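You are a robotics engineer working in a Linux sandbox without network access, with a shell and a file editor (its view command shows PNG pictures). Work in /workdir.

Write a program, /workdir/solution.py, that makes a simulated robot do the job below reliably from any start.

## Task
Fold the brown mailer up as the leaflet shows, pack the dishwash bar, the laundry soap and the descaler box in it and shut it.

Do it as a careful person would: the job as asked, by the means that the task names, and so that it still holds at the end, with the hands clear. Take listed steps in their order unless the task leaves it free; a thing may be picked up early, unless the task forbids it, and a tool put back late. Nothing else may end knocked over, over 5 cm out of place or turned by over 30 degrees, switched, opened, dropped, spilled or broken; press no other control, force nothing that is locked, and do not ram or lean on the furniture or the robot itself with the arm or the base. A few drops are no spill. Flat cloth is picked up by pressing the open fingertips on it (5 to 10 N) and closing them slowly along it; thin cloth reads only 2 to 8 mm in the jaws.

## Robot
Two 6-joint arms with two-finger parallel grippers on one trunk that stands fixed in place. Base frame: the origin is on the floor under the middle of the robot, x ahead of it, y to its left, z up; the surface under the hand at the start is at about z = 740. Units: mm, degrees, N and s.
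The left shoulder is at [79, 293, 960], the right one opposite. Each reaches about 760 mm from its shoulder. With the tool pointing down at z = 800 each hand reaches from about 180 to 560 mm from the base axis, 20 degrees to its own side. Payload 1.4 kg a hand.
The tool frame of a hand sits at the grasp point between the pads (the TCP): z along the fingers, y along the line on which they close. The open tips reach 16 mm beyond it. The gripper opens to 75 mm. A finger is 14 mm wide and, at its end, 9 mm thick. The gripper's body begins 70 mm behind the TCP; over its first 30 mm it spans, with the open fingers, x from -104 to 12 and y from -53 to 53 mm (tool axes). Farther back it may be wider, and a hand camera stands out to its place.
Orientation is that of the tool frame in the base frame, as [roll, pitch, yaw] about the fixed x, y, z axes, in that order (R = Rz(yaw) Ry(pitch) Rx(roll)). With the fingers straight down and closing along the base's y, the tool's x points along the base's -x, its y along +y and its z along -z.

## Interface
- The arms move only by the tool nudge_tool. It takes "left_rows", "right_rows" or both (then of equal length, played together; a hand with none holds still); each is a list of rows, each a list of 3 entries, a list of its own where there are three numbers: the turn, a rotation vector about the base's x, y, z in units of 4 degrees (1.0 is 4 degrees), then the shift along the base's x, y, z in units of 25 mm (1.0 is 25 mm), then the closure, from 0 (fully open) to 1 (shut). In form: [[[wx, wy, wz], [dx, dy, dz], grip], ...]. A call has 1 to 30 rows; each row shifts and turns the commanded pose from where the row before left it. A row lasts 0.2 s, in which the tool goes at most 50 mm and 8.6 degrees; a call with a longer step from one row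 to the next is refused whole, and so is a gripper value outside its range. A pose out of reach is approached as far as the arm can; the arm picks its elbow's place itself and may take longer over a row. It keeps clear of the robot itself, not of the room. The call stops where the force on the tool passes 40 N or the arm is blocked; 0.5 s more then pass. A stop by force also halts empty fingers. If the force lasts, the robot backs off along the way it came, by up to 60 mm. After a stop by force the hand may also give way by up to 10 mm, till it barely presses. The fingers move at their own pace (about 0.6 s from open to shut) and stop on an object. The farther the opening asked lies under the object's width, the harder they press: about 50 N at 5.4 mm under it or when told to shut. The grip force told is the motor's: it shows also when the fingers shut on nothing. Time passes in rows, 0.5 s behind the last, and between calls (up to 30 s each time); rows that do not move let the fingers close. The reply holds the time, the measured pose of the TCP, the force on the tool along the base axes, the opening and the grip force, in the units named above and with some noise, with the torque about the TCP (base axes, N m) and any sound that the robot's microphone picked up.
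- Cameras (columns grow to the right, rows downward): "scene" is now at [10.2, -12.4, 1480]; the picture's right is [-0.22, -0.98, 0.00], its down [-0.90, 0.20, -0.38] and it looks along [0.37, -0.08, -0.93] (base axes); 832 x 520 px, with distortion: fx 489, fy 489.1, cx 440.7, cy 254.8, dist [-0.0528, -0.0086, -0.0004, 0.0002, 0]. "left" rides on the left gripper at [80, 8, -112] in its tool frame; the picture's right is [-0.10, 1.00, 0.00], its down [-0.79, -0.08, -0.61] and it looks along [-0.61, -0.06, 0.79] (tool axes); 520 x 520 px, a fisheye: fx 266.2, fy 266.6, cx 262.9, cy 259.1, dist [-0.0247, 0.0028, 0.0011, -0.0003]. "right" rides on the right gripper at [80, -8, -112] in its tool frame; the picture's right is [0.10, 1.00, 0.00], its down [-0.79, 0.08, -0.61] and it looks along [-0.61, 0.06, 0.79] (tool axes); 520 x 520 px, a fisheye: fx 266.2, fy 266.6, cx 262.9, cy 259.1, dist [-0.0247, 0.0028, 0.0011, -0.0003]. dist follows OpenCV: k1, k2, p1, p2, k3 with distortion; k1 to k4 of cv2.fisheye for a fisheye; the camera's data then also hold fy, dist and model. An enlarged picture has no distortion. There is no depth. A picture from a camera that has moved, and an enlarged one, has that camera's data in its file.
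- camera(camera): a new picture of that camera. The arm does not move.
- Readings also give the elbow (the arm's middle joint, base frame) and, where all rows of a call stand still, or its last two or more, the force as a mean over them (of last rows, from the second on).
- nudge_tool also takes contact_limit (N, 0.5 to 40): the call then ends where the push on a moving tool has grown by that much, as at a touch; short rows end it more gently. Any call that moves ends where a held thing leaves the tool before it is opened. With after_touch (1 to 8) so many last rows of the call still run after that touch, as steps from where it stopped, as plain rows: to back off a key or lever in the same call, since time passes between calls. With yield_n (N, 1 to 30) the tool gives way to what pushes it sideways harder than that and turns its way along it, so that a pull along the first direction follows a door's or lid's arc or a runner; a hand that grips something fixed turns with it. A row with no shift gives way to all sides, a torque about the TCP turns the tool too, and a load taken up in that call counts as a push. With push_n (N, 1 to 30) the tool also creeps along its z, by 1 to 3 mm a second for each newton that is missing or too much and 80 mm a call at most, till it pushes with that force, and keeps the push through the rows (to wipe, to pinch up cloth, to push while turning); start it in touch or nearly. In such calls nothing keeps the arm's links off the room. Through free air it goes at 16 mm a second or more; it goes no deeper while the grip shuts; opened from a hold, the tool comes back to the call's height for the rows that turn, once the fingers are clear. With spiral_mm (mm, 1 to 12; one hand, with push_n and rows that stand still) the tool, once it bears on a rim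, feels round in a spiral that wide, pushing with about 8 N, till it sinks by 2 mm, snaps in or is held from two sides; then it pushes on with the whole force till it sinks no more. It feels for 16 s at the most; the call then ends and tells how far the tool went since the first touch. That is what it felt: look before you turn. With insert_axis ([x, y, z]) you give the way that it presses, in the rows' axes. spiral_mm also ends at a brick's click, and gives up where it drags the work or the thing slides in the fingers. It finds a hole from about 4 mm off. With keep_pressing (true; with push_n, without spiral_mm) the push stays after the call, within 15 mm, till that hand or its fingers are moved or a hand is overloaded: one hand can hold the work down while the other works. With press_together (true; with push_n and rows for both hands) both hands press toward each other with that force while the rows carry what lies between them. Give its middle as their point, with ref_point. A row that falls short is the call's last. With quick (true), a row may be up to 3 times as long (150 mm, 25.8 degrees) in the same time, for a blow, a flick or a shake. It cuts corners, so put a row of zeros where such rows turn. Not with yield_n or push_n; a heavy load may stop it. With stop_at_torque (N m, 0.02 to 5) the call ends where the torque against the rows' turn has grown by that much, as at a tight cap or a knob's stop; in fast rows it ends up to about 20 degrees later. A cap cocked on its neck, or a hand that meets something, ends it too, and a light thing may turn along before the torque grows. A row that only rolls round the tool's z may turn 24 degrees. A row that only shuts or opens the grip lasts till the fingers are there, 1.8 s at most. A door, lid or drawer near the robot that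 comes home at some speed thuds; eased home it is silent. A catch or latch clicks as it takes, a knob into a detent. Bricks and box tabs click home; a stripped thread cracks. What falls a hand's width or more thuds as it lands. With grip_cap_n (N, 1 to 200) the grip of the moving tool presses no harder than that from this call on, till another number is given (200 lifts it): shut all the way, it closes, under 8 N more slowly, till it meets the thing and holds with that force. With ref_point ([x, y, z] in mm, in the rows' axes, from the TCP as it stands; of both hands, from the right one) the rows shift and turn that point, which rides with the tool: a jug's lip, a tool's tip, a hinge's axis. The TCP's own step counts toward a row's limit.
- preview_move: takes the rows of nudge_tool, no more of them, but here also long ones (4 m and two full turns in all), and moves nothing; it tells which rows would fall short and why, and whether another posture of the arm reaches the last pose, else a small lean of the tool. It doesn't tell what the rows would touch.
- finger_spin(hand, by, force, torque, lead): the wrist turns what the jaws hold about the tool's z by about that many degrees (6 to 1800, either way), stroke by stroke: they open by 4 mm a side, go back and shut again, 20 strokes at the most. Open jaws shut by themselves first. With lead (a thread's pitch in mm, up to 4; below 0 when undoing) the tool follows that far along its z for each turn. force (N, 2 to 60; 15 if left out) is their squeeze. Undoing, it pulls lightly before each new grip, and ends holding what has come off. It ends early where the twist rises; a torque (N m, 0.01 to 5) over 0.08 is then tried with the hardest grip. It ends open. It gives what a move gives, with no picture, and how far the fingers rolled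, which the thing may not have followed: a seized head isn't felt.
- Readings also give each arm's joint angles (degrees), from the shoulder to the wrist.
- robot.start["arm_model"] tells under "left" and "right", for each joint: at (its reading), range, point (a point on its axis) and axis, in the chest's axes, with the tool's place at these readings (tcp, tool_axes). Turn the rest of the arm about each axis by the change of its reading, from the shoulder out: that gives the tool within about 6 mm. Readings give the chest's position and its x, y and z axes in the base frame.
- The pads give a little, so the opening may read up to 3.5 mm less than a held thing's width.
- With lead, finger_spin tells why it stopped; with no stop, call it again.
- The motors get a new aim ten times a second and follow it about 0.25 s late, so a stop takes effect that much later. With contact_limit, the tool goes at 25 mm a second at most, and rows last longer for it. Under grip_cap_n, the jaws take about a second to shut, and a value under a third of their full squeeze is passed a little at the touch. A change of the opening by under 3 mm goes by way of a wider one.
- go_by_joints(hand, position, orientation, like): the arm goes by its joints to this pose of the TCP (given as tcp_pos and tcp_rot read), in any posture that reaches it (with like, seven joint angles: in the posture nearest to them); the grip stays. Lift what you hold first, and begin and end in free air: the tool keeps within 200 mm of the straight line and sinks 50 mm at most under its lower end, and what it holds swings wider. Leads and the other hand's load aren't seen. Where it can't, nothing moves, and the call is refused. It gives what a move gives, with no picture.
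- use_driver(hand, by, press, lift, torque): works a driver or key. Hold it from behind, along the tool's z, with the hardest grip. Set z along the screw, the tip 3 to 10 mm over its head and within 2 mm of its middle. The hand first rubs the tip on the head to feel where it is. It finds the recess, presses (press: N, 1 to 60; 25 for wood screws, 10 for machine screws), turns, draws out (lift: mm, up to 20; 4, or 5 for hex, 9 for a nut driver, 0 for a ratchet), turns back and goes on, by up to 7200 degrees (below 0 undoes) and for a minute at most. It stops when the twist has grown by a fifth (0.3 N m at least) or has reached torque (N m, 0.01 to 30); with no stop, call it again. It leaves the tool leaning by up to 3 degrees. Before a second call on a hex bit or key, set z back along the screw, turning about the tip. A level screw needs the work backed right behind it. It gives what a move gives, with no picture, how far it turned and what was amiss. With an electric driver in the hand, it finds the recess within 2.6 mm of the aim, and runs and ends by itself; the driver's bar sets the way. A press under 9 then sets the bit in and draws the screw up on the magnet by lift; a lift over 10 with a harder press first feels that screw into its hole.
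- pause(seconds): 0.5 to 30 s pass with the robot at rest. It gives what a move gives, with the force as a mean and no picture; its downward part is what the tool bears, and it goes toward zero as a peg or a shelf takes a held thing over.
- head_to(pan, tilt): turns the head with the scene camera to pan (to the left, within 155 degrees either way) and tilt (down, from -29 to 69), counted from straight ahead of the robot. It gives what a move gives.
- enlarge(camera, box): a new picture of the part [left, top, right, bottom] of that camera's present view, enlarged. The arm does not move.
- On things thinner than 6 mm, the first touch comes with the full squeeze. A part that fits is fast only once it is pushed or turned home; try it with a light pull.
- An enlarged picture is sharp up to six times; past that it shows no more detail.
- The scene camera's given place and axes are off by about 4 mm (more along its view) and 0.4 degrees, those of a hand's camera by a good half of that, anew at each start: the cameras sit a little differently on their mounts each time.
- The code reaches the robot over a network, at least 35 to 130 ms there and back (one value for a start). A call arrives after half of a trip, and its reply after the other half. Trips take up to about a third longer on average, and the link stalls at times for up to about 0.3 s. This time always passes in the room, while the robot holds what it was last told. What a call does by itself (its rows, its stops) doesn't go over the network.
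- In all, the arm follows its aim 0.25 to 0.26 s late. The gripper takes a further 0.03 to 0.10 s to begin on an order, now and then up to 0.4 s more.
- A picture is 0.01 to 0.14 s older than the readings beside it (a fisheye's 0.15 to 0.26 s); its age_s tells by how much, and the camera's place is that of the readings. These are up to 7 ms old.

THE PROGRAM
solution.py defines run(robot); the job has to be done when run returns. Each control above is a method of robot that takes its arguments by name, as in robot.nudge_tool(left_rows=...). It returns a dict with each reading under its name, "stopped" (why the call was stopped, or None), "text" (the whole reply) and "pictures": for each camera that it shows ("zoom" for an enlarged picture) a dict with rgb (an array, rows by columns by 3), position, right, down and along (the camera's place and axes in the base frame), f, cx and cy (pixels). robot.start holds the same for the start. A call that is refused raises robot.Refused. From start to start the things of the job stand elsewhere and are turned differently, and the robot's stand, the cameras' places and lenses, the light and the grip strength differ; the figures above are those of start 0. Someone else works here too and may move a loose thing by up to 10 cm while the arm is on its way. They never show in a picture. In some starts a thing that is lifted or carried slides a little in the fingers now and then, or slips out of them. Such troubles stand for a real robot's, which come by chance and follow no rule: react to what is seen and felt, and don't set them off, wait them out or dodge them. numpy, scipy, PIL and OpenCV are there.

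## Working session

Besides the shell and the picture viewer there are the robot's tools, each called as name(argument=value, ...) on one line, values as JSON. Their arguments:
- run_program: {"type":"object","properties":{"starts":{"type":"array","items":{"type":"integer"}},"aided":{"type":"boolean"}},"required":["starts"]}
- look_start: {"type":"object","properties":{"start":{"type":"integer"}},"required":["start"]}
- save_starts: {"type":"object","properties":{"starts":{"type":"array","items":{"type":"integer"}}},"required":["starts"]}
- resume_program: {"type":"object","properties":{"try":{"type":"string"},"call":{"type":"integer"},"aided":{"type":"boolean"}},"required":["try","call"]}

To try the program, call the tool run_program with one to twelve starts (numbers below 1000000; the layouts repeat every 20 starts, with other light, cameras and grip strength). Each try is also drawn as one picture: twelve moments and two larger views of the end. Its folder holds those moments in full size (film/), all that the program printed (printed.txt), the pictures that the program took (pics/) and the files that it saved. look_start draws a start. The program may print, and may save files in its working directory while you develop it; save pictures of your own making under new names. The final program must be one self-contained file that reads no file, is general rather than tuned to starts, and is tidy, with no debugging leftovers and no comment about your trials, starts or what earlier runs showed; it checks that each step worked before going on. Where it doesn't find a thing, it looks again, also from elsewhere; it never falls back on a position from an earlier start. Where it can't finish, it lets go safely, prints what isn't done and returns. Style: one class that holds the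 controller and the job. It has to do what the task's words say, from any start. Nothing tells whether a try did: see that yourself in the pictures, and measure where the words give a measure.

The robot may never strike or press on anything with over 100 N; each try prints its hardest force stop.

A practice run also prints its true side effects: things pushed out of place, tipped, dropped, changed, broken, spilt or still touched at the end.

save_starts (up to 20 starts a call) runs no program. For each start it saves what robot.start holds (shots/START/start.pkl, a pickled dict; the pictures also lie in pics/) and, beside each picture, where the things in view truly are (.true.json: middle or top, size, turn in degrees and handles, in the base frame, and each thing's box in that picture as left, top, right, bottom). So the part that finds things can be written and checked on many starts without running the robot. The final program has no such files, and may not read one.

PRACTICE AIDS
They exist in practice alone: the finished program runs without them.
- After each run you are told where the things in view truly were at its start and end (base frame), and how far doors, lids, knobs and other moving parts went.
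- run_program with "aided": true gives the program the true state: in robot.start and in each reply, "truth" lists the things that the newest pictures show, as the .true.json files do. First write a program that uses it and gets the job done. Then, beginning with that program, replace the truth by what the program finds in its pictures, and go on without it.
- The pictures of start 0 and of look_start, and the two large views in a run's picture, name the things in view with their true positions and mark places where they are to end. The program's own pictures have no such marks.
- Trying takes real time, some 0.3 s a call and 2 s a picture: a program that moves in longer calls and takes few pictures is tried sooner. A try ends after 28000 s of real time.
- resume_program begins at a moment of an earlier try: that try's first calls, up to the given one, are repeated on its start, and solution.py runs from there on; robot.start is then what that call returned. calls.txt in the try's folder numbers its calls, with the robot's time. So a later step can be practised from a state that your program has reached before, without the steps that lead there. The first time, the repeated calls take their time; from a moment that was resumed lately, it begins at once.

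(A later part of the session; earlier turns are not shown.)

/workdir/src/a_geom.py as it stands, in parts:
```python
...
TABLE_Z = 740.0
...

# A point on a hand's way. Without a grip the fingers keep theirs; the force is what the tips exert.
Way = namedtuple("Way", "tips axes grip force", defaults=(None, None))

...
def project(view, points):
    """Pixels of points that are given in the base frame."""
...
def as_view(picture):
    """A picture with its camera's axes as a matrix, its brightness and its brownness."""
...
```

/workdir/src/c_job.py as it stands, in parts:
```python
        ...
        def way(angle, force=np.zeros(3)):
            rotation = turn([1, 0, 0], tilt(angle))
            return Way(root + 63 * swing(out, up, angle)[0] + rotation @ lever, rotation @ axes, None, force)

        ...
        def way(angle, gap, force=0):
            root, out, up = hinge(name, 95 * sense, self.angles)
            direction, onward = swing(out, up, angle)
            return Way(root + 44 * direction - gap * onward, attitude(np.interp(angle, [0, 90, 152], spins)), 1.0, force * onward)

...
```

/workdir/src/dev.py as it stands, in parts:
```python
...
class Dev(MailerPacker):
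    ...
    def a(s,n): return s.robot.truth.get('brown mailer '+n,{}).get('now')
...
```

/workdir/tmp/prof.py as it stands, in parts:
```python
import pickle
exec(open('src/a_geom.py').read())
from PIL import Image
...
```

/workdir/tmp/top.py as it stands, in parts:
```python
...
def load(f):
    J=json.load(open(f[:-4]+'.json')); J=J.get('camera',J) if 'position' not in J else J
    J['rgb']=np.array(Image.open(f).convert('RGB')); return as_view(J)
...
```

```bash
cd /workdir && python3 - <<'EOF'
import json,glob
for i in range(20):
    f=glob.glob(f'shots/{i}/pics/*scene.true.json')
    T=json.load(open(f[0])); T=T if isinstance(T,list) else T.get('things',T)
    M=[t for t in T if t['name']=='brown mailer'][0]
    print(i,M['centre'][:2],M['yaw'],' '.join('%s%s/%d'%(t['name'][:3],[int(v) for v in t['centre'][:2]],t['yaw']) for t in T if t['name'] in('dishwash bar','laundry soap','descaler box')))
print([t for t in T if t['name'] in('dishwash bar','descaler box')])
EOF
ls runs/016_start2/pics runs/017_start1/pics | head -30; cat mont.py
```

```text
0 [272.0, -117.0] -77.0 dis[530, 202]/95 lau[446, 189]/98 des[362, 177]/102
1 [221.0, -178.0] -94.0 dis[232, 182]/-95 lau[317, 180]/-91 des[402, 178]/-88
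2 [325.0, -84.0] -100.0 dis[571, 236]/91 lau[486, 230]/94 des[402, 225]/97
3 [286.0, -107.0] -83.0 dis[458, 279]/86 lau[373, 280]/89 des[288, 281]/93
4 [285.0, -275.0] -74.0 dis[292, 187]/-98 lau[377, 180]/-95 des[462, 173]/-91
5 [302.0, -256.0] -55.0 dis[449, 157]/95 lau[365, 145]/98 des[281, 133]/102
6 [282.0, -136.0] -116.0 dis[270, 276]/-108 lau[352, 254]/-105 des[434, 232]/-102
7 [284.0, -142.0] -83.0 dis[263, 218]/-104 lau[346, 203]/-100 des[430, 188]/-97
8 [235.0, -159.0] -92.0 dis[427, 243]/70 lau[345, 267]/74 des[263, 291]/77
9 [383.0, -268.0] -71.0 dis[559, 227]/176 lau[558, 142]/180 des[558, 57]/-177
10 [306.0, -153.0] -72.0 dis[605, 286]/83 lau[520, 291]/87 des[435, 296]/90
11 [285.0, -186.0] -88.0 dis[494, 184]/74 lau[411, 202]/78 des[328, 220]/81
12 [376.0, -54.0] -97.0 dis[590, 147]/8 lau[572, 230]/12 des[555, 313]/15
13 [332.0, -106.0] -83.0 dis[513, 208]/72 lau[431, 230]/75 des[349, 252]/78
14 [324.0, -141.0] -85.0 dis[511, 231]/101 lau[428, 210]/104 des[346, 190]/107
15 [320.0, -86.0] -61.0 dis[274, 273]/-105 lau[357, 256]/-102 des[440, 239]/-98
16 [271.0, -28.0] -122.0 dis[453, 269]/83 lau[368, 275]/86 des[283, 280]/90
17 [333.0, -169.0] -89.0 dis[358, 175]/-110 lau[439, 151]/-107 des[520, 127]/-103
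18 [266.0, -117.0] -72.0 dis[509, 225]/76 lau[426, 241]/79 des[342, 257]/83
19 [432.0, -200.0] -97.0 dis[481, 129]/-93 lau[566, 129]/-90 des[651, 130]/-86
[{'name': 'dishwash bar', 'centre': [481.0, 129.0, 752.0], 'size': [75.0, 48.0, 17.0], 'yaw': -93.0, 'tilt': 0, 'foot_top_z': [744.0, 761.0], 'box': [317, 260, 360, 290]}, {'name': 'descaler box', 'centre': [651.0, 130.0, 752.0], 'size': [70.0, 50.0, 16.0], 'yaw': -86.0, 'tilt': 0, 'foot_top_z': [744.0, 760.0], 'box': [321, 189, 357, 218]}]
runs/016_start2/pics:
000_left.json
000_left.png
000_right.json
000_right.png
000_scene.json
000_scene.png
006_right.json
006_right.png
007_zoom.json
007_zoom.png
010_right.json
010_right.png
011_zoom.json
011_zoom.png
014_right.json
014_right.png
016_right.json
016_right.png
019_right.json
019_right.png
021_right.json
021_right.png
023_right.json
023_right.png
026_right.json
026_right.png
028_right.json
028_right.png
031_right.json
import sys
from PIL import Image, ImageDraw
import numpy as np
# usage: mont.py out cols width run file...
out,cols,w,run=sys.argv[1],int(sys.argv[2]),int(sys.argv[3]),sys.argv[4]
import glob,os
if run=='last': run=sorted(glob.glob('runs/*'))[-1]
elif not os.path.isdir(run): run=glob.glob(f'runs/{int(run):03d}_*')[0]
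fs=[]
for a in sys.argv[5:]:
    fs+=sorted(glob.glob(f'{run}/pics/{int(a):03d}_*.png')) if a.isdigit() else sorted(glob.glob(f'{run}/pics/{a}.png'))
ims=[]
for f in fs:
    im=Image.open(f).convert('RGB'); h=int(w*.625)
    s=min(w/im.width,h/im.height) if any('zoom' in g or 'scene' in g for g in fs) else w/im.width
    im=im.resize((int(im.width*s),int(im.height*s)),Image.LANCZOS)
    a=np.array(im).astype(float); a=255*(a/255)**0.75; im=Image.fromarray(a.astype(np.uint8))
    ImageDraw.Draw(im).text((3,3),os.path.basename(f)[:-4],fill=(255,255,0)); ims.append(im)
H=max(i.height for i in ims)
W=Image.new('RGB',(w*cols,H*((len(ims)+cols-1)//cols)))
for i,im in enumerate(ims): W.paste(im,((i%cols)*w,(i//cols)*H))
W.save(f'tmp/{out}.png'); print(len(ims),W.size)
```

```bash
cd /workdir && python3 - <<'EOF'
import json,glob,numpy as np
from PIL import Image
ims=[]
for i in range(20):
    f=glob.glob(f'shots/{i}/pics/*scene.true.json')[0]
    T=json.load(open(f)); T=T if isinstance(T,list) else T.get('things',T)
    B=np.array([t['box'] for t in T if t['name'] in('dishwash bar','laundry soap','descaler box')])
    c=(B[:,:2].min(0)+B[:,2:].max(0))/2
    import pickle
    S=pickle.load(open(f'shots/{i}/start.pkl','rb')) if i==0 else None
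    im=Image.fromarray(pickle.load(open(f'shots/{i}/start.pkl','rb'))['pictures']['scene']['rgb']).crop((c[0]-90,c[1]-90,c[0]+90,c[1]+90)).resize((240,240),Image.BICUBIC); ims.append(np.array(im))
Image.fromarray(np.vstack([np.hstack(ims[k:k+5]) for k in range(0,20,5)])).save('tmp/a.png')
EOF
```

```text
(no output)
```

View /workdir/tmp/a.png

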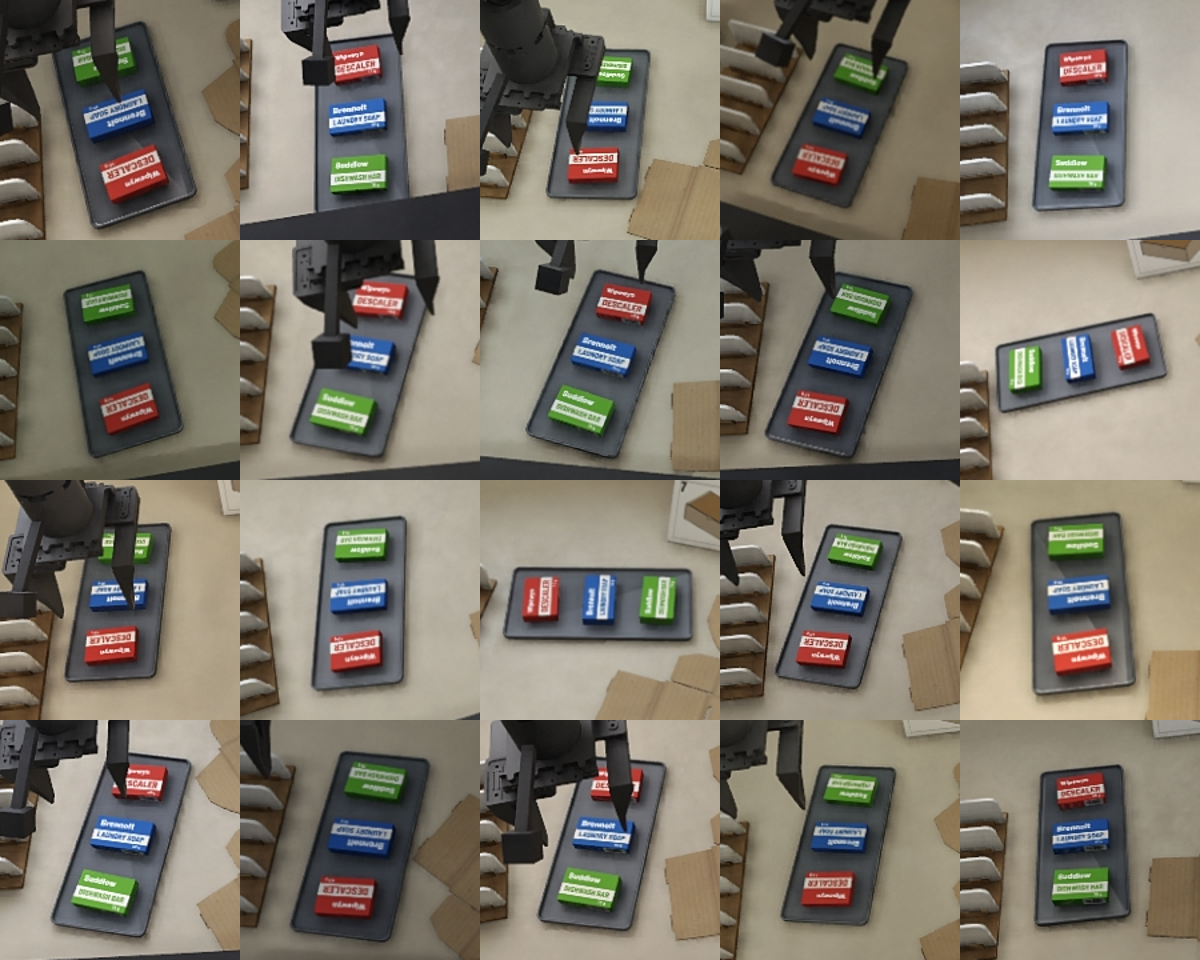

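```bash
cd /workdir && python3 - <<'EOF'
s=open('src/a_geom.py').read()
s=s.replace('''
# A point on a hand's way.''','''# Each product's length and width, the colour channel that rules its pack, and its place across the box.
PRODUCTS = {"descaler box": (70, 50, 0, 58), "dishwash bar": (75, 48, 1, -58), "laundry soap": (80, 45, 2, 0)}
RULING = ((1, 1.9, 1.9), (1.2, 1, 1.55), (1.75, 1.15, 1))   # by how much it exceeds red, green and blue

# A point on a hand's way.''')
s+='''def find_product(view, name, centre, span, height=TABLE_Z + 12):
    """A product's middle and the heading of its long side, looked for within span of a place."""
    length, width, channel, _ = PRODUCTS[name]
    steps = np.arange(-span, span + 1.0)
    x, y = np.meshgrid(centre[0] + steps, centre[1] + steps)
    pixels = project(view, np.stack([x, y, np.full_like(x, height)], -1)).astype(np.float32)
    top = cv2.remap(np.asarray(view["rgb"]), pixels[..., 0], pixels[..., 1], cv2.INTER_LINEAR)
    top = cv2.GaussianBlur(top.astype(np.float32), (0, 0), 1.0) + 4
    mask = (top[..., [channel]] >= top * RULING[channel]).all(2).astype(np.uint8)
    mask = cv2.morphologyEx(mask, cv2.MORPH_OPEN, np.ones((3, 3)))
    mask = cv2.morphologyEx(mask, cv2.MORPH_CLOSE, cv2.getStructuringElement(cv2.MORPH_ELLIPSE, (27, 27)))
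    best, least = None, 22.0
    for contour in cv2.findContours(mask, cv2.RETR_EXTERNAL, cv2.CHAIN_APPROX_SIMPLE)[0]:
        (u, v), (a, b), angle = cv2.minAreaRect(contour)
        miss = np.hypot(max(a, b) - length - 2, min(a, b) - width - 2)
        if miss < least and cv2.contourArea(cv2.convexHull(contour)) > 0.8 * a * b:
            best, least = (np.array([centre[0] + u - span, centre[1] + v - span, height]), angle + 90 * (a < b)), miss
    return best


'''
open('src/a_geom.py','w').write(s)
EOF
tail -c 200 src/a_geom.py | head -3; grep -n "def fingertip_pixel" -A3 src/a_geom.py | head -5; grep -n -B3 "^def find_product" src/a_geom.py
cat > tmp/t_prod.py <<'EOF'
exec(open('src/a_geom.py').read())
import pickle,json,glob
for i in range(20):
    S=pickle.load(open(f'shots/{i}/start.pkl','rb')); T=json.load(open(glob.glob(f'shots/{i}/pics/*scene.true.json')[0])); T=T if isinstance(T,list) else T['things']
    s=f'{i:2d}'
    for cam in ('scene','left'):
        v=as_view(S['pictures'][cam])
        for n in PRODUCTS:
            t=[t for t in T if t['name']==n][0]; r=find_product(v,n,(450,180),330)
            s+='    --      ' if r is None else ' %3.0f,%3.0f,%3.0f'%(*(r[0][:2]-t['centre'][:2]),(r[1]-t['yaw']+90)%180-90)
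        s+=' |'
    print(s)
EOF
python3 tmp/t_prod.py
```

```text
st and cv2.contourArea(cv2.convexHull(contour)) > 0.8 * a * b:
            best, least = (np.array([centre[0] + u - span, centre[1] + v - span, height]), angle + 90 * (a < b)), miss
    return best
318:def fingertip_pixel(view, place, direction):
319-    """The pixel of the dark fingertip that is expected at a place, or None."""
320-    centre = project(view, place)
321-    along = project(view, place + direction) - centre
337-    return centre + steps[end] * along + steps[columns].mean() * across
338-
339-
340:def find_product(view, name, centre, span, height=TABLE_Z + 12):
 0  -0,  6, -0   2,  6, -0   1,  7,  1 |   1,  8,  1   4, 12, -0   2, 10,  1 |
 1   3, -0, -0   3,  1,  0   4,  0,  1 |   6, -0, -2   2,  3, -1   5,  1, -1 |
 2  -2,  4, -1  -0, -8, 89  -0, -6, -1 | -13, -6,  2 -24, -4, -1 -18, -4,  2 |
 3   9,  9, -1  13, 11,  1  10, 10,  1 |  -8, -6, -0  -9, -5,  1  -8, -5,  1 |
 4   4,  2,  1   3,  2,  0   4,  3,  1 |  14, 13,  1  15,  4,  3  16,  8,  5 |
 5  -5, -0, -1  -5, -1, -1  -5, -1, -0 |   3,-10,  2   2, -3,  1   3, -6,  1 |
 6  -3,  7,  1  -4,  6, -0  -5, -3,  1 |  -8,  4, -4   0, 21, -5  -2, 12, -5 |
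 7   1, -3,  1   2, -3,  1   2, -3,  1 |  -9,  3,  1  -8,  4,  0  -7,  3,  1 |
 8   1,  4,  0   1,  6,  1   1,  5, -0 |  -1, -2,  1  -1, -1,  2  -1, -2,  0 |
 9  -0, -2,  0  -1, -1,  1   0, -2,  0 |    --          --          --       |
10  -0, -4,  0    --        -1, -5, -0 |  14, -6,  0  26, -8,  1  18, -9,  1 |
11   0, -5,  1   3, -3,  1   1, -4, -0 |  -6, -1, -3  -5, -9, -2  -6, -5, -2 |
12   1,  8,  0   2,  6,  1   3,  7,  0 |    --       -35, 28,  9    --       |
13   0,  0,  1   2,  1, -0   1,  0,  0 |  18, -4, -2  29,-16, -4  21, -9, -3 |
14   2, -2,  1   5,  1,  0   5, -0,  1 |   1,-10,  1    --         2, -7,  1 |
15  -3, -1,  0  -1, -1,  0  -2, -1,  1 | -13,-12, -3 -10, -2, -3 -10, -8, -2 |
16   5, 14,  0   8, 15, -0   6, 14,  1 |   6,  6,  0   8,  6, -0   6,  6,  0 |
17    --         5, -5,  0   7, -5,  1 |  10,  3, -1   6,  7, -0   8,  5, -1 |
18  -5,  3,  0  -4,  5, -0  -5,  4,  1 | -14,  6,  1 -18,  9,  1 -15,  7,  1 |
19  -9,  0,  0  -8,  0,  0  -8,  1,  0 |    --        21, 22,  3    --       |
```

```bash
cd /workdir; ls; ls src dev runs | head -100; wc -l src/*
```

```text
build.py
cal.py
cal2.py
dev
kin.py
lg.py
mont.py
pics
runs
shots
show.sh
solution.py
src
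start0
t_find.py
tipcal.py
tmp
tools.py
vis.py
dev:
base.py
e1.py
e2.py
e3.py
e4.py
e5.py
e6.py
e7.py
lib1.py
lib2.py
x1.py
x10.py
x11.py
x2.py
x3.py
x4.py
x5.py
x6.py
x7.py
x8.py
x9.py

runs:
002_start1
003_start19
004_start14
005_start14
006_start12
007_start12
008_start12
009_start12
010_start12
011_start12
012_start12
013_start12
014_start12
014_start14
014_start19
015_start12
016_start12
016_start13
016_start14
016_start2
017_start1
017_start12
017_start14
018_start14
019_start14
020_start14
021_start14
022_start14
023_start14
024_start14
025_start14
026_start14
027_start14
028_start14
029_start14
030_start14
031_start14
032_start14
033_start14
034_start14

src:
a_geom.py
b_ctrl.py
c_job.py
dev.py
  359 src/a_geom.py
  277 src/b_ctrl.py
  198 src/c_job.py
   60 src/dev.py
  894 total
```

```bash
cd /workdir; cat src/a_geom.py
```

```text
"""Folds a roll-end mailer, packs three products in it and shuts it.

Lengths are in mm and angles in degrees. The mailer's frame has its origin on the table under
the middle of the floor panel, x to the right, y toward the lid and z up.
"""
from collections import namedtuple
from itertools import product

import cv2
import numpy as np
from scipy.ndimage import map_coordinates
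from scipy.spatial.transform import Rotation

HANDS = ("left", "right")
SIDE = {"left": -1, "right": 1}
OTHER = {"left": "right", "right": "left"}
TABLE_Z = 740.0
WORK_X = 355.0                               # from here on the hands clear the robot at the mailer's front
TIP = np.array([0.0, 0.0, 16.0])             # end of the fingers in the tool frame
TIP_CORNER = np.array([6.5, 0.0, 14.0])      # the corner of it that the hand's camera sees
JOINTS = [0, 1, 3, 4, 5, 6]                  # the entries of a joint reading that move
STIFFNESS = np.array([340, 400, 400, 14, 14, 13.0])   # of the joints, N m / rad
UP = np.array([0.0, 0.0, 1.0])
# Each product's length and width, the colour channel that rules its pack, and its place across the box.
PRODUCTS = {"descaler box": (70, 50, 0, 58), "dishwash bar": (75, 48, 1, -58), "laundry soap": (80, 45, 2, 0)}
RULING = ((1, 1.9, 1.9), (1.2, 1, 1.55), (1.75, 1.15, 1))   # by how much it exceeds red, green and blue

# A point on a hand's way. Without a grip the fingers keep theirs; the force is what the tips exert.
Way = namedtuple("Way", "tips axes grip force", defaults=(None, None))


def turn(axis, degrees):
    """Rotation matrix about an axis."""
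    x, y, z = np.asarray(axis, float) / np.linalg.norm(axis)
    k = np.array([[0, -z, y], [z, 0, -x], [-y, x, 0]])
    a = np.radians(degrees)
    return np.eye(3) + np.sin(a) * k + (1 - np.cos(a)) * k @ k


def turn_vector(matrix):
    """Rotation vector of a matrix, in degrees."""
    return Rotation.from_matrix(matrix).as_rotvec(degrees=True)


def turn_by(vector):
    return Rotation.from_rotvec(vector, degrees=True).as_matrix()


def heading(degrees):
    a = np.radians(degrees)
    return np.array([np.cos(a), np.sin(a), 0.0])


def attitude(spin=0.0, lean=0.0, toward=90.0):
    """Tool axes: fingers down, the camera toward -y turned by spin, the tips leading by lean."""
    return (turn(heading(toward - 90), lean) @ turn(UP, spin + 90) @ np.diag([-1.0, 1, -1]))


def pad_way(point, axes, facing, opening, force=None):
    """The Way that puts the tip of the pad that faces a direction at a point."""
    across = axes[:, 1] * np.sign(axes[:, 1] @ facing)
    return Way(point + across * opening / 2, axes, 1 - opening / 75, force)


def swing(out, up, degrees):
    """The direction of a flap that is folded so far from out toward up, and that of its motion."""
    cos, sin, _ = heading(degrees)
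    return cos * out + sin * up, cos * up - sin * out


def blank_panels():
    """The die cut: name -> (parent, point on the crease, outward direction, outline)."""
    corner = [(70 + 22 * np.cos(a), 292.5 + 22 * np.sin(a)) for a in np.linspace(0, np.pi / 2, 5)]
    panels = {
        "floor": (None, None, None, [(-108.2, -66.5), (108.2, -66.5), (108.2, 66.5), (-108.2, 66.5)]),
        "front": ("floor", (0, -66.5), (0, -1),
                  [(-105, -66.5), (-105, -128.8), (-11, -128.8), (-7.8, -121), (0, -117.8),
                   (7.8, -121), (11, -128.8), (105, -128.8), (105, -66.5)]),
        "back": ("floor", (0, 66.5), (0, 1), [(-105, 66.5), (105, 66.5), (105, 129.5), (-105, 129.5)]),
        "lid": ("back", (0, 129.5), (0, 1), [(-97, 129.5), (97, 129.5), (97, 258.5), (-97, 258.5)]),
        "tuck": ("lid", (0, 258.5), (0, 1),
                 [(92, 258.5)] + corner + [(-x, y) for x, y in corner[::-1]] + [(-92, 258.5)]),
    }
    ear = [(105, 69.5), (163, 69.5), (167, 73), (167, 110.5), (142, 123.5), (105, 127)]
    wing = [(97, 250), (150, 232), (150, 185), (141, 169), (132, 156), (123, 145), (115, 138),
            (107, 133.5), (97, 131)]
    inner = [(177.8, 63.5), (238.5, 60.5), (238.5, 48), (241.5, 47), (241.5, 22), (238.5, 21)]
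    for hand, s in SIDE.items():
        for name, parent, crease, outline in (
                ("back ear", "back", 105, ear),
                ("front ear", "front", 105, [(x, -y) for x, y in ear]),
                ("wing", "lid", 97, wing),
                ("outer", "floor", 108.2, [(108.2, -67.5), (171.3, -67.5), (171.3, 67.5), (108.2, 67.5)]),
                ("top", f"{hand} outer", 171.3, [(171.3, -63.5), (177.8, -63.5), (177.8, 63.5), (171.3, 63.5)]),
                ("inner", f"{hand} top", 177.8, inner + [(x, -y) for x, y in inner[::-1]])):
            panels[f"{hand} {name}"] = (parent, (s * crease, 0), (s, 0), [(s * x, y) for x, y in outline])
    return panels


def rim_of(outline, step=5.0):
    """An outline as a fine polygon, with sample points on it and their anticlockwise tangents."""
    a = np.c_[np.array(outline, float), np.zeros(len(outline))]
    b = np.roll(a, -1, 0)
    sense = np.sign(np.cross(a, b)[:, 2].sum())
    polygon, points, tangents = [], [], []
    for p, q in zip(a, b):
        length = np.linalg.norm(q - p)
        n = max(1, round(length / step))
        polygon += [p + (q - p) * k / n for k in range(n)]
        if length > 7:
            points += [p + (q - p) * (k + 0.5) / n for k in range(n)]
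            tangents += [sense * (q - p) / length] * n
    return np.array(polygon), np.array(points).reshape(-1, 3), np.array(tangents).reshape(-1, 3)


PANELS = blank_panels()
RIMS = {name: rim_of(panel[3]) for name, panel in PANELS.items()}


def panel_frames(angles):
    """For each panel, the turn and shift from the flat die cut into the mailer's frame."""
    frames = {"floor": (np.eye(3), 1.5 * UP)}
    for name, (parent, crease, out, _) in list(PANELS.items())[1:]:
        fold = turn([out[1], -out[0], 0], angles.get(name, 0.0))
        crease = np.array([*crease, 0.0])
        axes, origin = frames[parent]
        frames[name] = (axes @ fold, origin + axes @ (crease - fold @ crease))
    return frames


def hinge(name, at, angles):
    """A point on a panel's crease, that far along it, the panel's direction when flat, and its inside."""
    parent, crease, out, _ = PANELS[name]
    axes, origin = panel_frames(angles)[parent]
    return axes @ (np.array([*crease, 0.0]) + at * np.abs([out[1], out[0], 0])) + origin, axes @ [*out, 0], axes[:, 2]


def hangs_on(name, ancestor):
    return name is not None and (name == ancestor or hangs_on(PANELS[name][0], ancestor))


def project(view, points):
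    """Pixels of points that are given in the base frame."""
    x, y, z = np.moveaxis((np.asarray(points) - view["position"]) @ view["axes"], -1, 0)
    k = view.get("dist")
    if view.get("model") == "fisheye":
        r = np.hypot(x, y) + 1e-9
        a = np.arctan2(r, z)
        scale = a * (1 + k[0] * a**2 + k[1] * a**4 + k[2] * a**6 + k[3] * a**8) / r
        x, y = x * scale, y * scale
    else:
        x, y = x / z, y / z
        if k is not None:
            r2 = np.minimum(x * x + y * y, 2.0)
            scale = 1 + k[0] * r2 + k[1] * r2**2 + k[4] * r2**3
            x, y = (x * scale + 2 * k[2] * x * y + k[3] * (r2 + 2 * x * x),
                    y * scale + k[2] * (r2 + 2 * y * y) + 2 * k[3] * x * y)
    return np.stack([view["cx"] + view["f"] * x, view["cy"] + view.get("fy", view["f"]) * y], -1)


def rays(view, pixels):
    """Unit directions in the base frame through these pixels."""
    pixels = np.asarray(pixels, float).reshape(-1, 1, 2)
    matrix = np.array([[view["f"], 0, view["cx"]], [0, view.get("fy", view["f"]), view["cy"]], [0, 0, 1]])
    undistort = cv2.fisheye.undistortPoints if view.get("model") == "fisheye" else cv2.undistortPoints
    xy = undistort(pixels, matrix, np.array(view.get("dist", np.zeros(5)), float))[:, 0]
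    d = np.c_[xy, np.ones(len(xy))] @ view["axes"].T
    return d / np.linalg.norm(d, axis=1)[:, None]


def sample(image, pixels):
    return map_coordinates(image, [pixels[..., 1], pixels[..., 0]], order=1, mode="nearest")


def as_view(picture):
    """A picture with its camera's axes as a matrix, its brightness and its brownness."""
    view = {k: v for k, v in picture.items() if v is not None}
    view["position"] = np.array(picture["position"], float)
    view["axes"] = Rotation.from_matrix(
        np.array([picture["right"], picture["down"], picture["along"]], float).T).as_matrix()
    smooth = cv2.GaussianBlur(np.asarray(picture["rgb"], np.float32), (0, 0), 0.7) + 4
    view["light"] = smooth.mean(2)
    view["brown"] = np.log(smooth[..., 0] / smooth[..., 2])
    view["red"] = np.log(smooth[..., 0] / smooth[..., 1])
    return view


def silhouette(view, pose, angles):
    """Points on the mailer's outline as this view would show it.

    Gives their places in the base frame, their outward normals in the picture and their panels.
    """
    mask = np.zeros(view["light"].shape, np.uint8)
    points, tangents, normals, names = [], [], [], []
    for name, (axes, origin) in panel_frames(angles).items():
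        axes, origin = pose[0] @ axes, pose[0] @ origin + pose[1]
        polygon, rim, along = RIMS[name]
        pixels = np.clip(project(view, polygon @ axes.T + origin), -3000, 3000)
        cv2.fillPoly(mask, [np.round(pixels * 8).astype(np.int32)], 1, shift=3)
        points.append(rim @ axes.T + origin)
        tangents.append(along @ axes.T)
        normals.append(np.tile(axes[:, 2], (len(rim), 1)))
        names += [name] * len(rim)
    points, tangents, normals = map(np.vstack, (points, tangents, normals))
    pixels = project(view, points)
    along = project(view, points + tangents) - pixels
    out = np.c_[along[:, 1], -along[:, 0]] / (np.linalg.norm(along, axis=1)[:, None] + 1e-9)

    def sense(direction):
        return np.sign(((project(view, points + direction) - pixels) * out).sum(1))[:, None]

    out = out * sense(np.cross(tangents, normals))
    points = points + 1.5 * normals * sense(normals)
    pixels = project(view, points)
    size = np.array(mask.shape[::-1])
    free = ((pixels > 8) & (pixels < size - 9)).all(1) & (np.linalg.norm(along, axis=1) > 0.2)
    for distance in (3, 6):
        u, v = np.clip(np.round(pixels + out * distance).astype(int), 0, size - 1).T
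        free &= mask[v, u] == 0
    return points[free], out[free], np.array(names)[free]


def card_edges(view, pixels, normals, reach):
    """How far along each normal the card ends, and whether it does so within reach."""
    steps = np.arange(-reach - 4, reach + 4.1, 0.5)
    line = pixels[:, None] + normals[:, None] * steps[None, :, None]
    brown, light = sample(view["brown"], line), sample(view["light"], line)
    total = np.c_[np.zeros(len(line)), np.cumsum(brown, 1)]
    at = np.arange(8, len(steps) - 8)
    drop = (total[:, at] - total[:, at - 6] - total[:, at + 7] + total[:, at + 1]) / 6
    dim = np.minimum(light[:, at - 6], light[:, at + 6])
    bright = np.maximum(light[:, at - 6], light[:, at + 6])
    drop = np.where((dim > 0.4 * bright) & (dim > 28) & (drop < 0.8), drop, 0)
    best = (np.minimum(drop, 0.5) * (1 - 0.3 * np.abs(steps[at]) / reach)).argmax(1)
    row, column = np.arange(len(line))[:, None], at[best][:, None]
    inside = brown[row, column - np.arange(5, 8)].mean(1, keepdims=True)
    outside = brown[row, column + np.arange(5, 8)].mean(1, keepdims=True)
    share = np.clip((brown[row, column + np.arange(-4, 5)] - outside) / np.maximum(inside - outside, 0.05), 0, 1)
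    return steps[at[best]] + (share.sum(1) - 4.5) / 2, drop[row[:, 0], best] > 0.13


def fit_outline(view, pose, angles, pivot, spread, loose, reaches):
    """Fits the mailer's outline to a view.

    The unknowns are a shift and a turn about the pivot, with the prior covariance spread, and
    the creases in loose (name -> standard deviation).
    """
    prior = np.diag(np.r_[np.zeros(6), [1 / s**2 for s in loose.values()]])
    prior[:6, :6] = np.linalg.inv(spread)
    x = np.zeros(len(prior))
    fit = {"found": 0, "share": 0.0}
    for reach in reaches:
        rotation = turn_by(x[3:6])
        now = (rotation @ pose[0], rotation @ (pose[1] - pivot) + pivot + x[:3])
        bent = {**angles, **{name: angles.get(name, 0) + a for name, a in zip(loose, x[6:])}}
        points, normals, names = silhouette(view, now, bent)
        pixels = project(view, points)
        lit = np.minimum(sample(view["light"], pixels + 3 * normals), sample(view["light"], pixels - 3 * normals))
        lit = lit > 0.45 * np.percentile(view["light"], 80)
        if lit.sum() < 12:
            return {"found": 0, "share": 0.0}
        offset, seen = card_edges(view, pixels, normals, reach)
        slope = np.stack([((project(view, points + 0.1 * e) - pixels) * normals).sum(1) * 10 for e in np.eye(3)], 1)
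        columns = [slope, np.radians(np.cross(points - pivot - x[:3], slope))]
        frames = panel_frames(bent)
        for name in loose:
            _, crease, out, _ = PANELS[name]
            axes, origin = now[0] @ frames[name][0], now[0] @ frames[name][1] + now[1]
            sweep = np.cross(axes @ [out[1], -out[0], 0], points - origin - axes @ [*crease, 0])
            moved = np.isin(names, [n for n in PANELS if hangs_on(n, name)])
            columns.append(np.radians((sweep * slope).sum(1) * moved)[:, None])
        jacobian, step = np.hstack(columns), np.zeros(len(x))
        for k in range(1, 7):
            miss = jacobian @ step - offset
            weight = 0.25 * seen / (1 + (miss / max(0.8, reach * 0.62**k))**2)**2
            information = jacobian.T @ (jacobian * weight[:, None]) + prior
            step -= np.linalg.solve(information, jacobian.T @ (weight * miss) + prior @ (x + step))
        x += step
        good = seen & (np.abs(jacobian @ step - offset) < 1.5)
        fit = {"pose": now, "angles": bent, "change": x[:6], "spread": np.linalg.inv(information)[:6, :6],
               "found": int(good.sum()), "share": (good & lit).sum() / lit.sum(),
               "names": names, "good": good, "lit": lit, "pixels": pixels + normals * offset[:, None]}
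    return fit


def search_outline(view, pose, angles, span, twist):
    """The place on the table, within span and twist of a pose, that suits a view best."""
    points, normals, _ = silhouette(view, pose, angles)
    rim = (points - pose[1]) @ pose[0]
    ahead = rays(view, project(view, points) + 8 * normals) - rays(view, project(view, points))
    ahead = ahead / np.linalg.norm(ahead, axis=1)[:, None] @ pose[0]
    keep = slice(None, None, max(1, len(rim) // 120))
    rim, ahead = rim[keep], ahead[keep]
    usable = (view["light"] > 0.3 * np.percentile(view["light"], 80)) & (view["brown"] > 0) & (view["red"] < 0.6)
    brown = cv2.GaussianBlur(np.clip(view["brown"], 0, 1.2), (0, 0), 1.5)
    size = np.array(brown.shape[::-1])

    def at(image, places):
        u, v = np.moveaxis(np.clip(np.round(project(view, places)).astype(int), 0, size - 1), -1, 0)
        return image[v, u]

    best = pose
    for step, margin in ((16, 14), (5, 6)):
        grid = np.arange(-span, span + 1, step)
        shifts = np.array([(x, y, 0) for x in grid for y in grid])[:, None] + best[1]
        trials = []
        for angle in np.arange(-twist, twist + 0.1, step / 4):
            axes = turn(UP, angle) @ best[0]
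            inside, outside = (shifts + (rim + s * margin * ahead) @ axes.T for s in (-1, 1))
            drop = np.clip(at(brown, inside) - at(brown, outside), -0.25, 0.25)
            score = (drop * (at(usable, inside) & at(usable, outside))).mean(1)
            trials.append((score.max(), axes, shifts[score.argmax(), 0]))
        best = max(trials, key=lambda trial: trial[0])[1:]
        span, twist = 15, 5
    return best


def fingertip_pixel(view, place, direction):
    """The pixel of the dark fingertip that is expected at a place, or None."""
    centre = project(view, place)
    along = project(view, place + direction) - centre
    along /= np.linalg.norm(along)
    across = np.array([-along[1], along[0]])
    scale = view["f"] / np.linalg.norm(place - view["position"])
    steps = np.arange(-10, 10, 0.1) * scale
    patch = sample(np.asarray(view["rgb"], np.float32).max(2),
                   centre + steps[:, None, None] * along + steps[None, :, None] * across)
    dark, bright = np.percentile(patch[:15], 8), np.median(patch[-40:])
    count, labels = cv2.connectedComponents((patch < (dark + bright) / 2).astype(np.uint8))
    if count < 2 or bright < 1.8 * dark or not labels[0].any():
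        return None
    finger = labels == np.bincount(labels[0][labels[0] > 0]).argmax()
    end = np.flatnonzero(finger.sum(1) >= 6).max()
    columns = np.nonzero(finger[max(end - 10, 0):end + 1])[1]
    if end > len(steps) - 10 or np.ptp(columns) > 45:
        return None
    return centre + steps[end] * along + steps[columns].mean() * across


def find_product(view, name, centre, span, height=TABLE_Z + 12):
    """A product's middle and the heading of its long side, looked for within span of a place."""
    length, width, channel, _ = PRODUCTS[name]
    steps = np.arange(-span, span + 1.0)
    x, y = np.meshgrid(centre[0] + steps, centre[1] + steps)
    pixels = project(view, np.stack([x, y, np.full_like(x, height)], -1)).astype(np.float32)
    top = cv2.remap(np.asarray(view["rgb"]), pixels[..., 0], pixels[..., 1], cv2.INTER_LINEAR)
    top = cv2.GaussianBlur(top.astype(np.float32), (0, 0), 1.0) + 4
    mask = (top[..., [channel]] >= top * RULING[channel]).all(2).astype(np.uint8)
    mask = cv2.morphologyEx(mask, cv2.MORPH_OPEN, np.ones((3, 3)))
    mask = cv2.morphologyEx(mask, cv2.MORPH_CLOSE, cv2.getStructuringElement(cv2.MORPH_ELLIPSE, (27, 27)))
    best, least = None, 22.0
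    for contour in cv2.findContours(mask, cv2.RETR_EXTERNAL, cv2.CHAIN_APPROX_SIMPLE)[0]:
        (u, v), (a, b), angle = cv2.minAreaRect(contour)
        miss = np.hypot(max(a, b) - length - 2, min(a, b) - width - 2)
        if miss < least and cv2.contourArea(cv2.convexHull(contour)) > 0.8 * a * b:
            best, least = (np.array([centre[0] + u - span, centre[1] + v - span, height]), angle + 90 * (a < b)), miss
    return best
```

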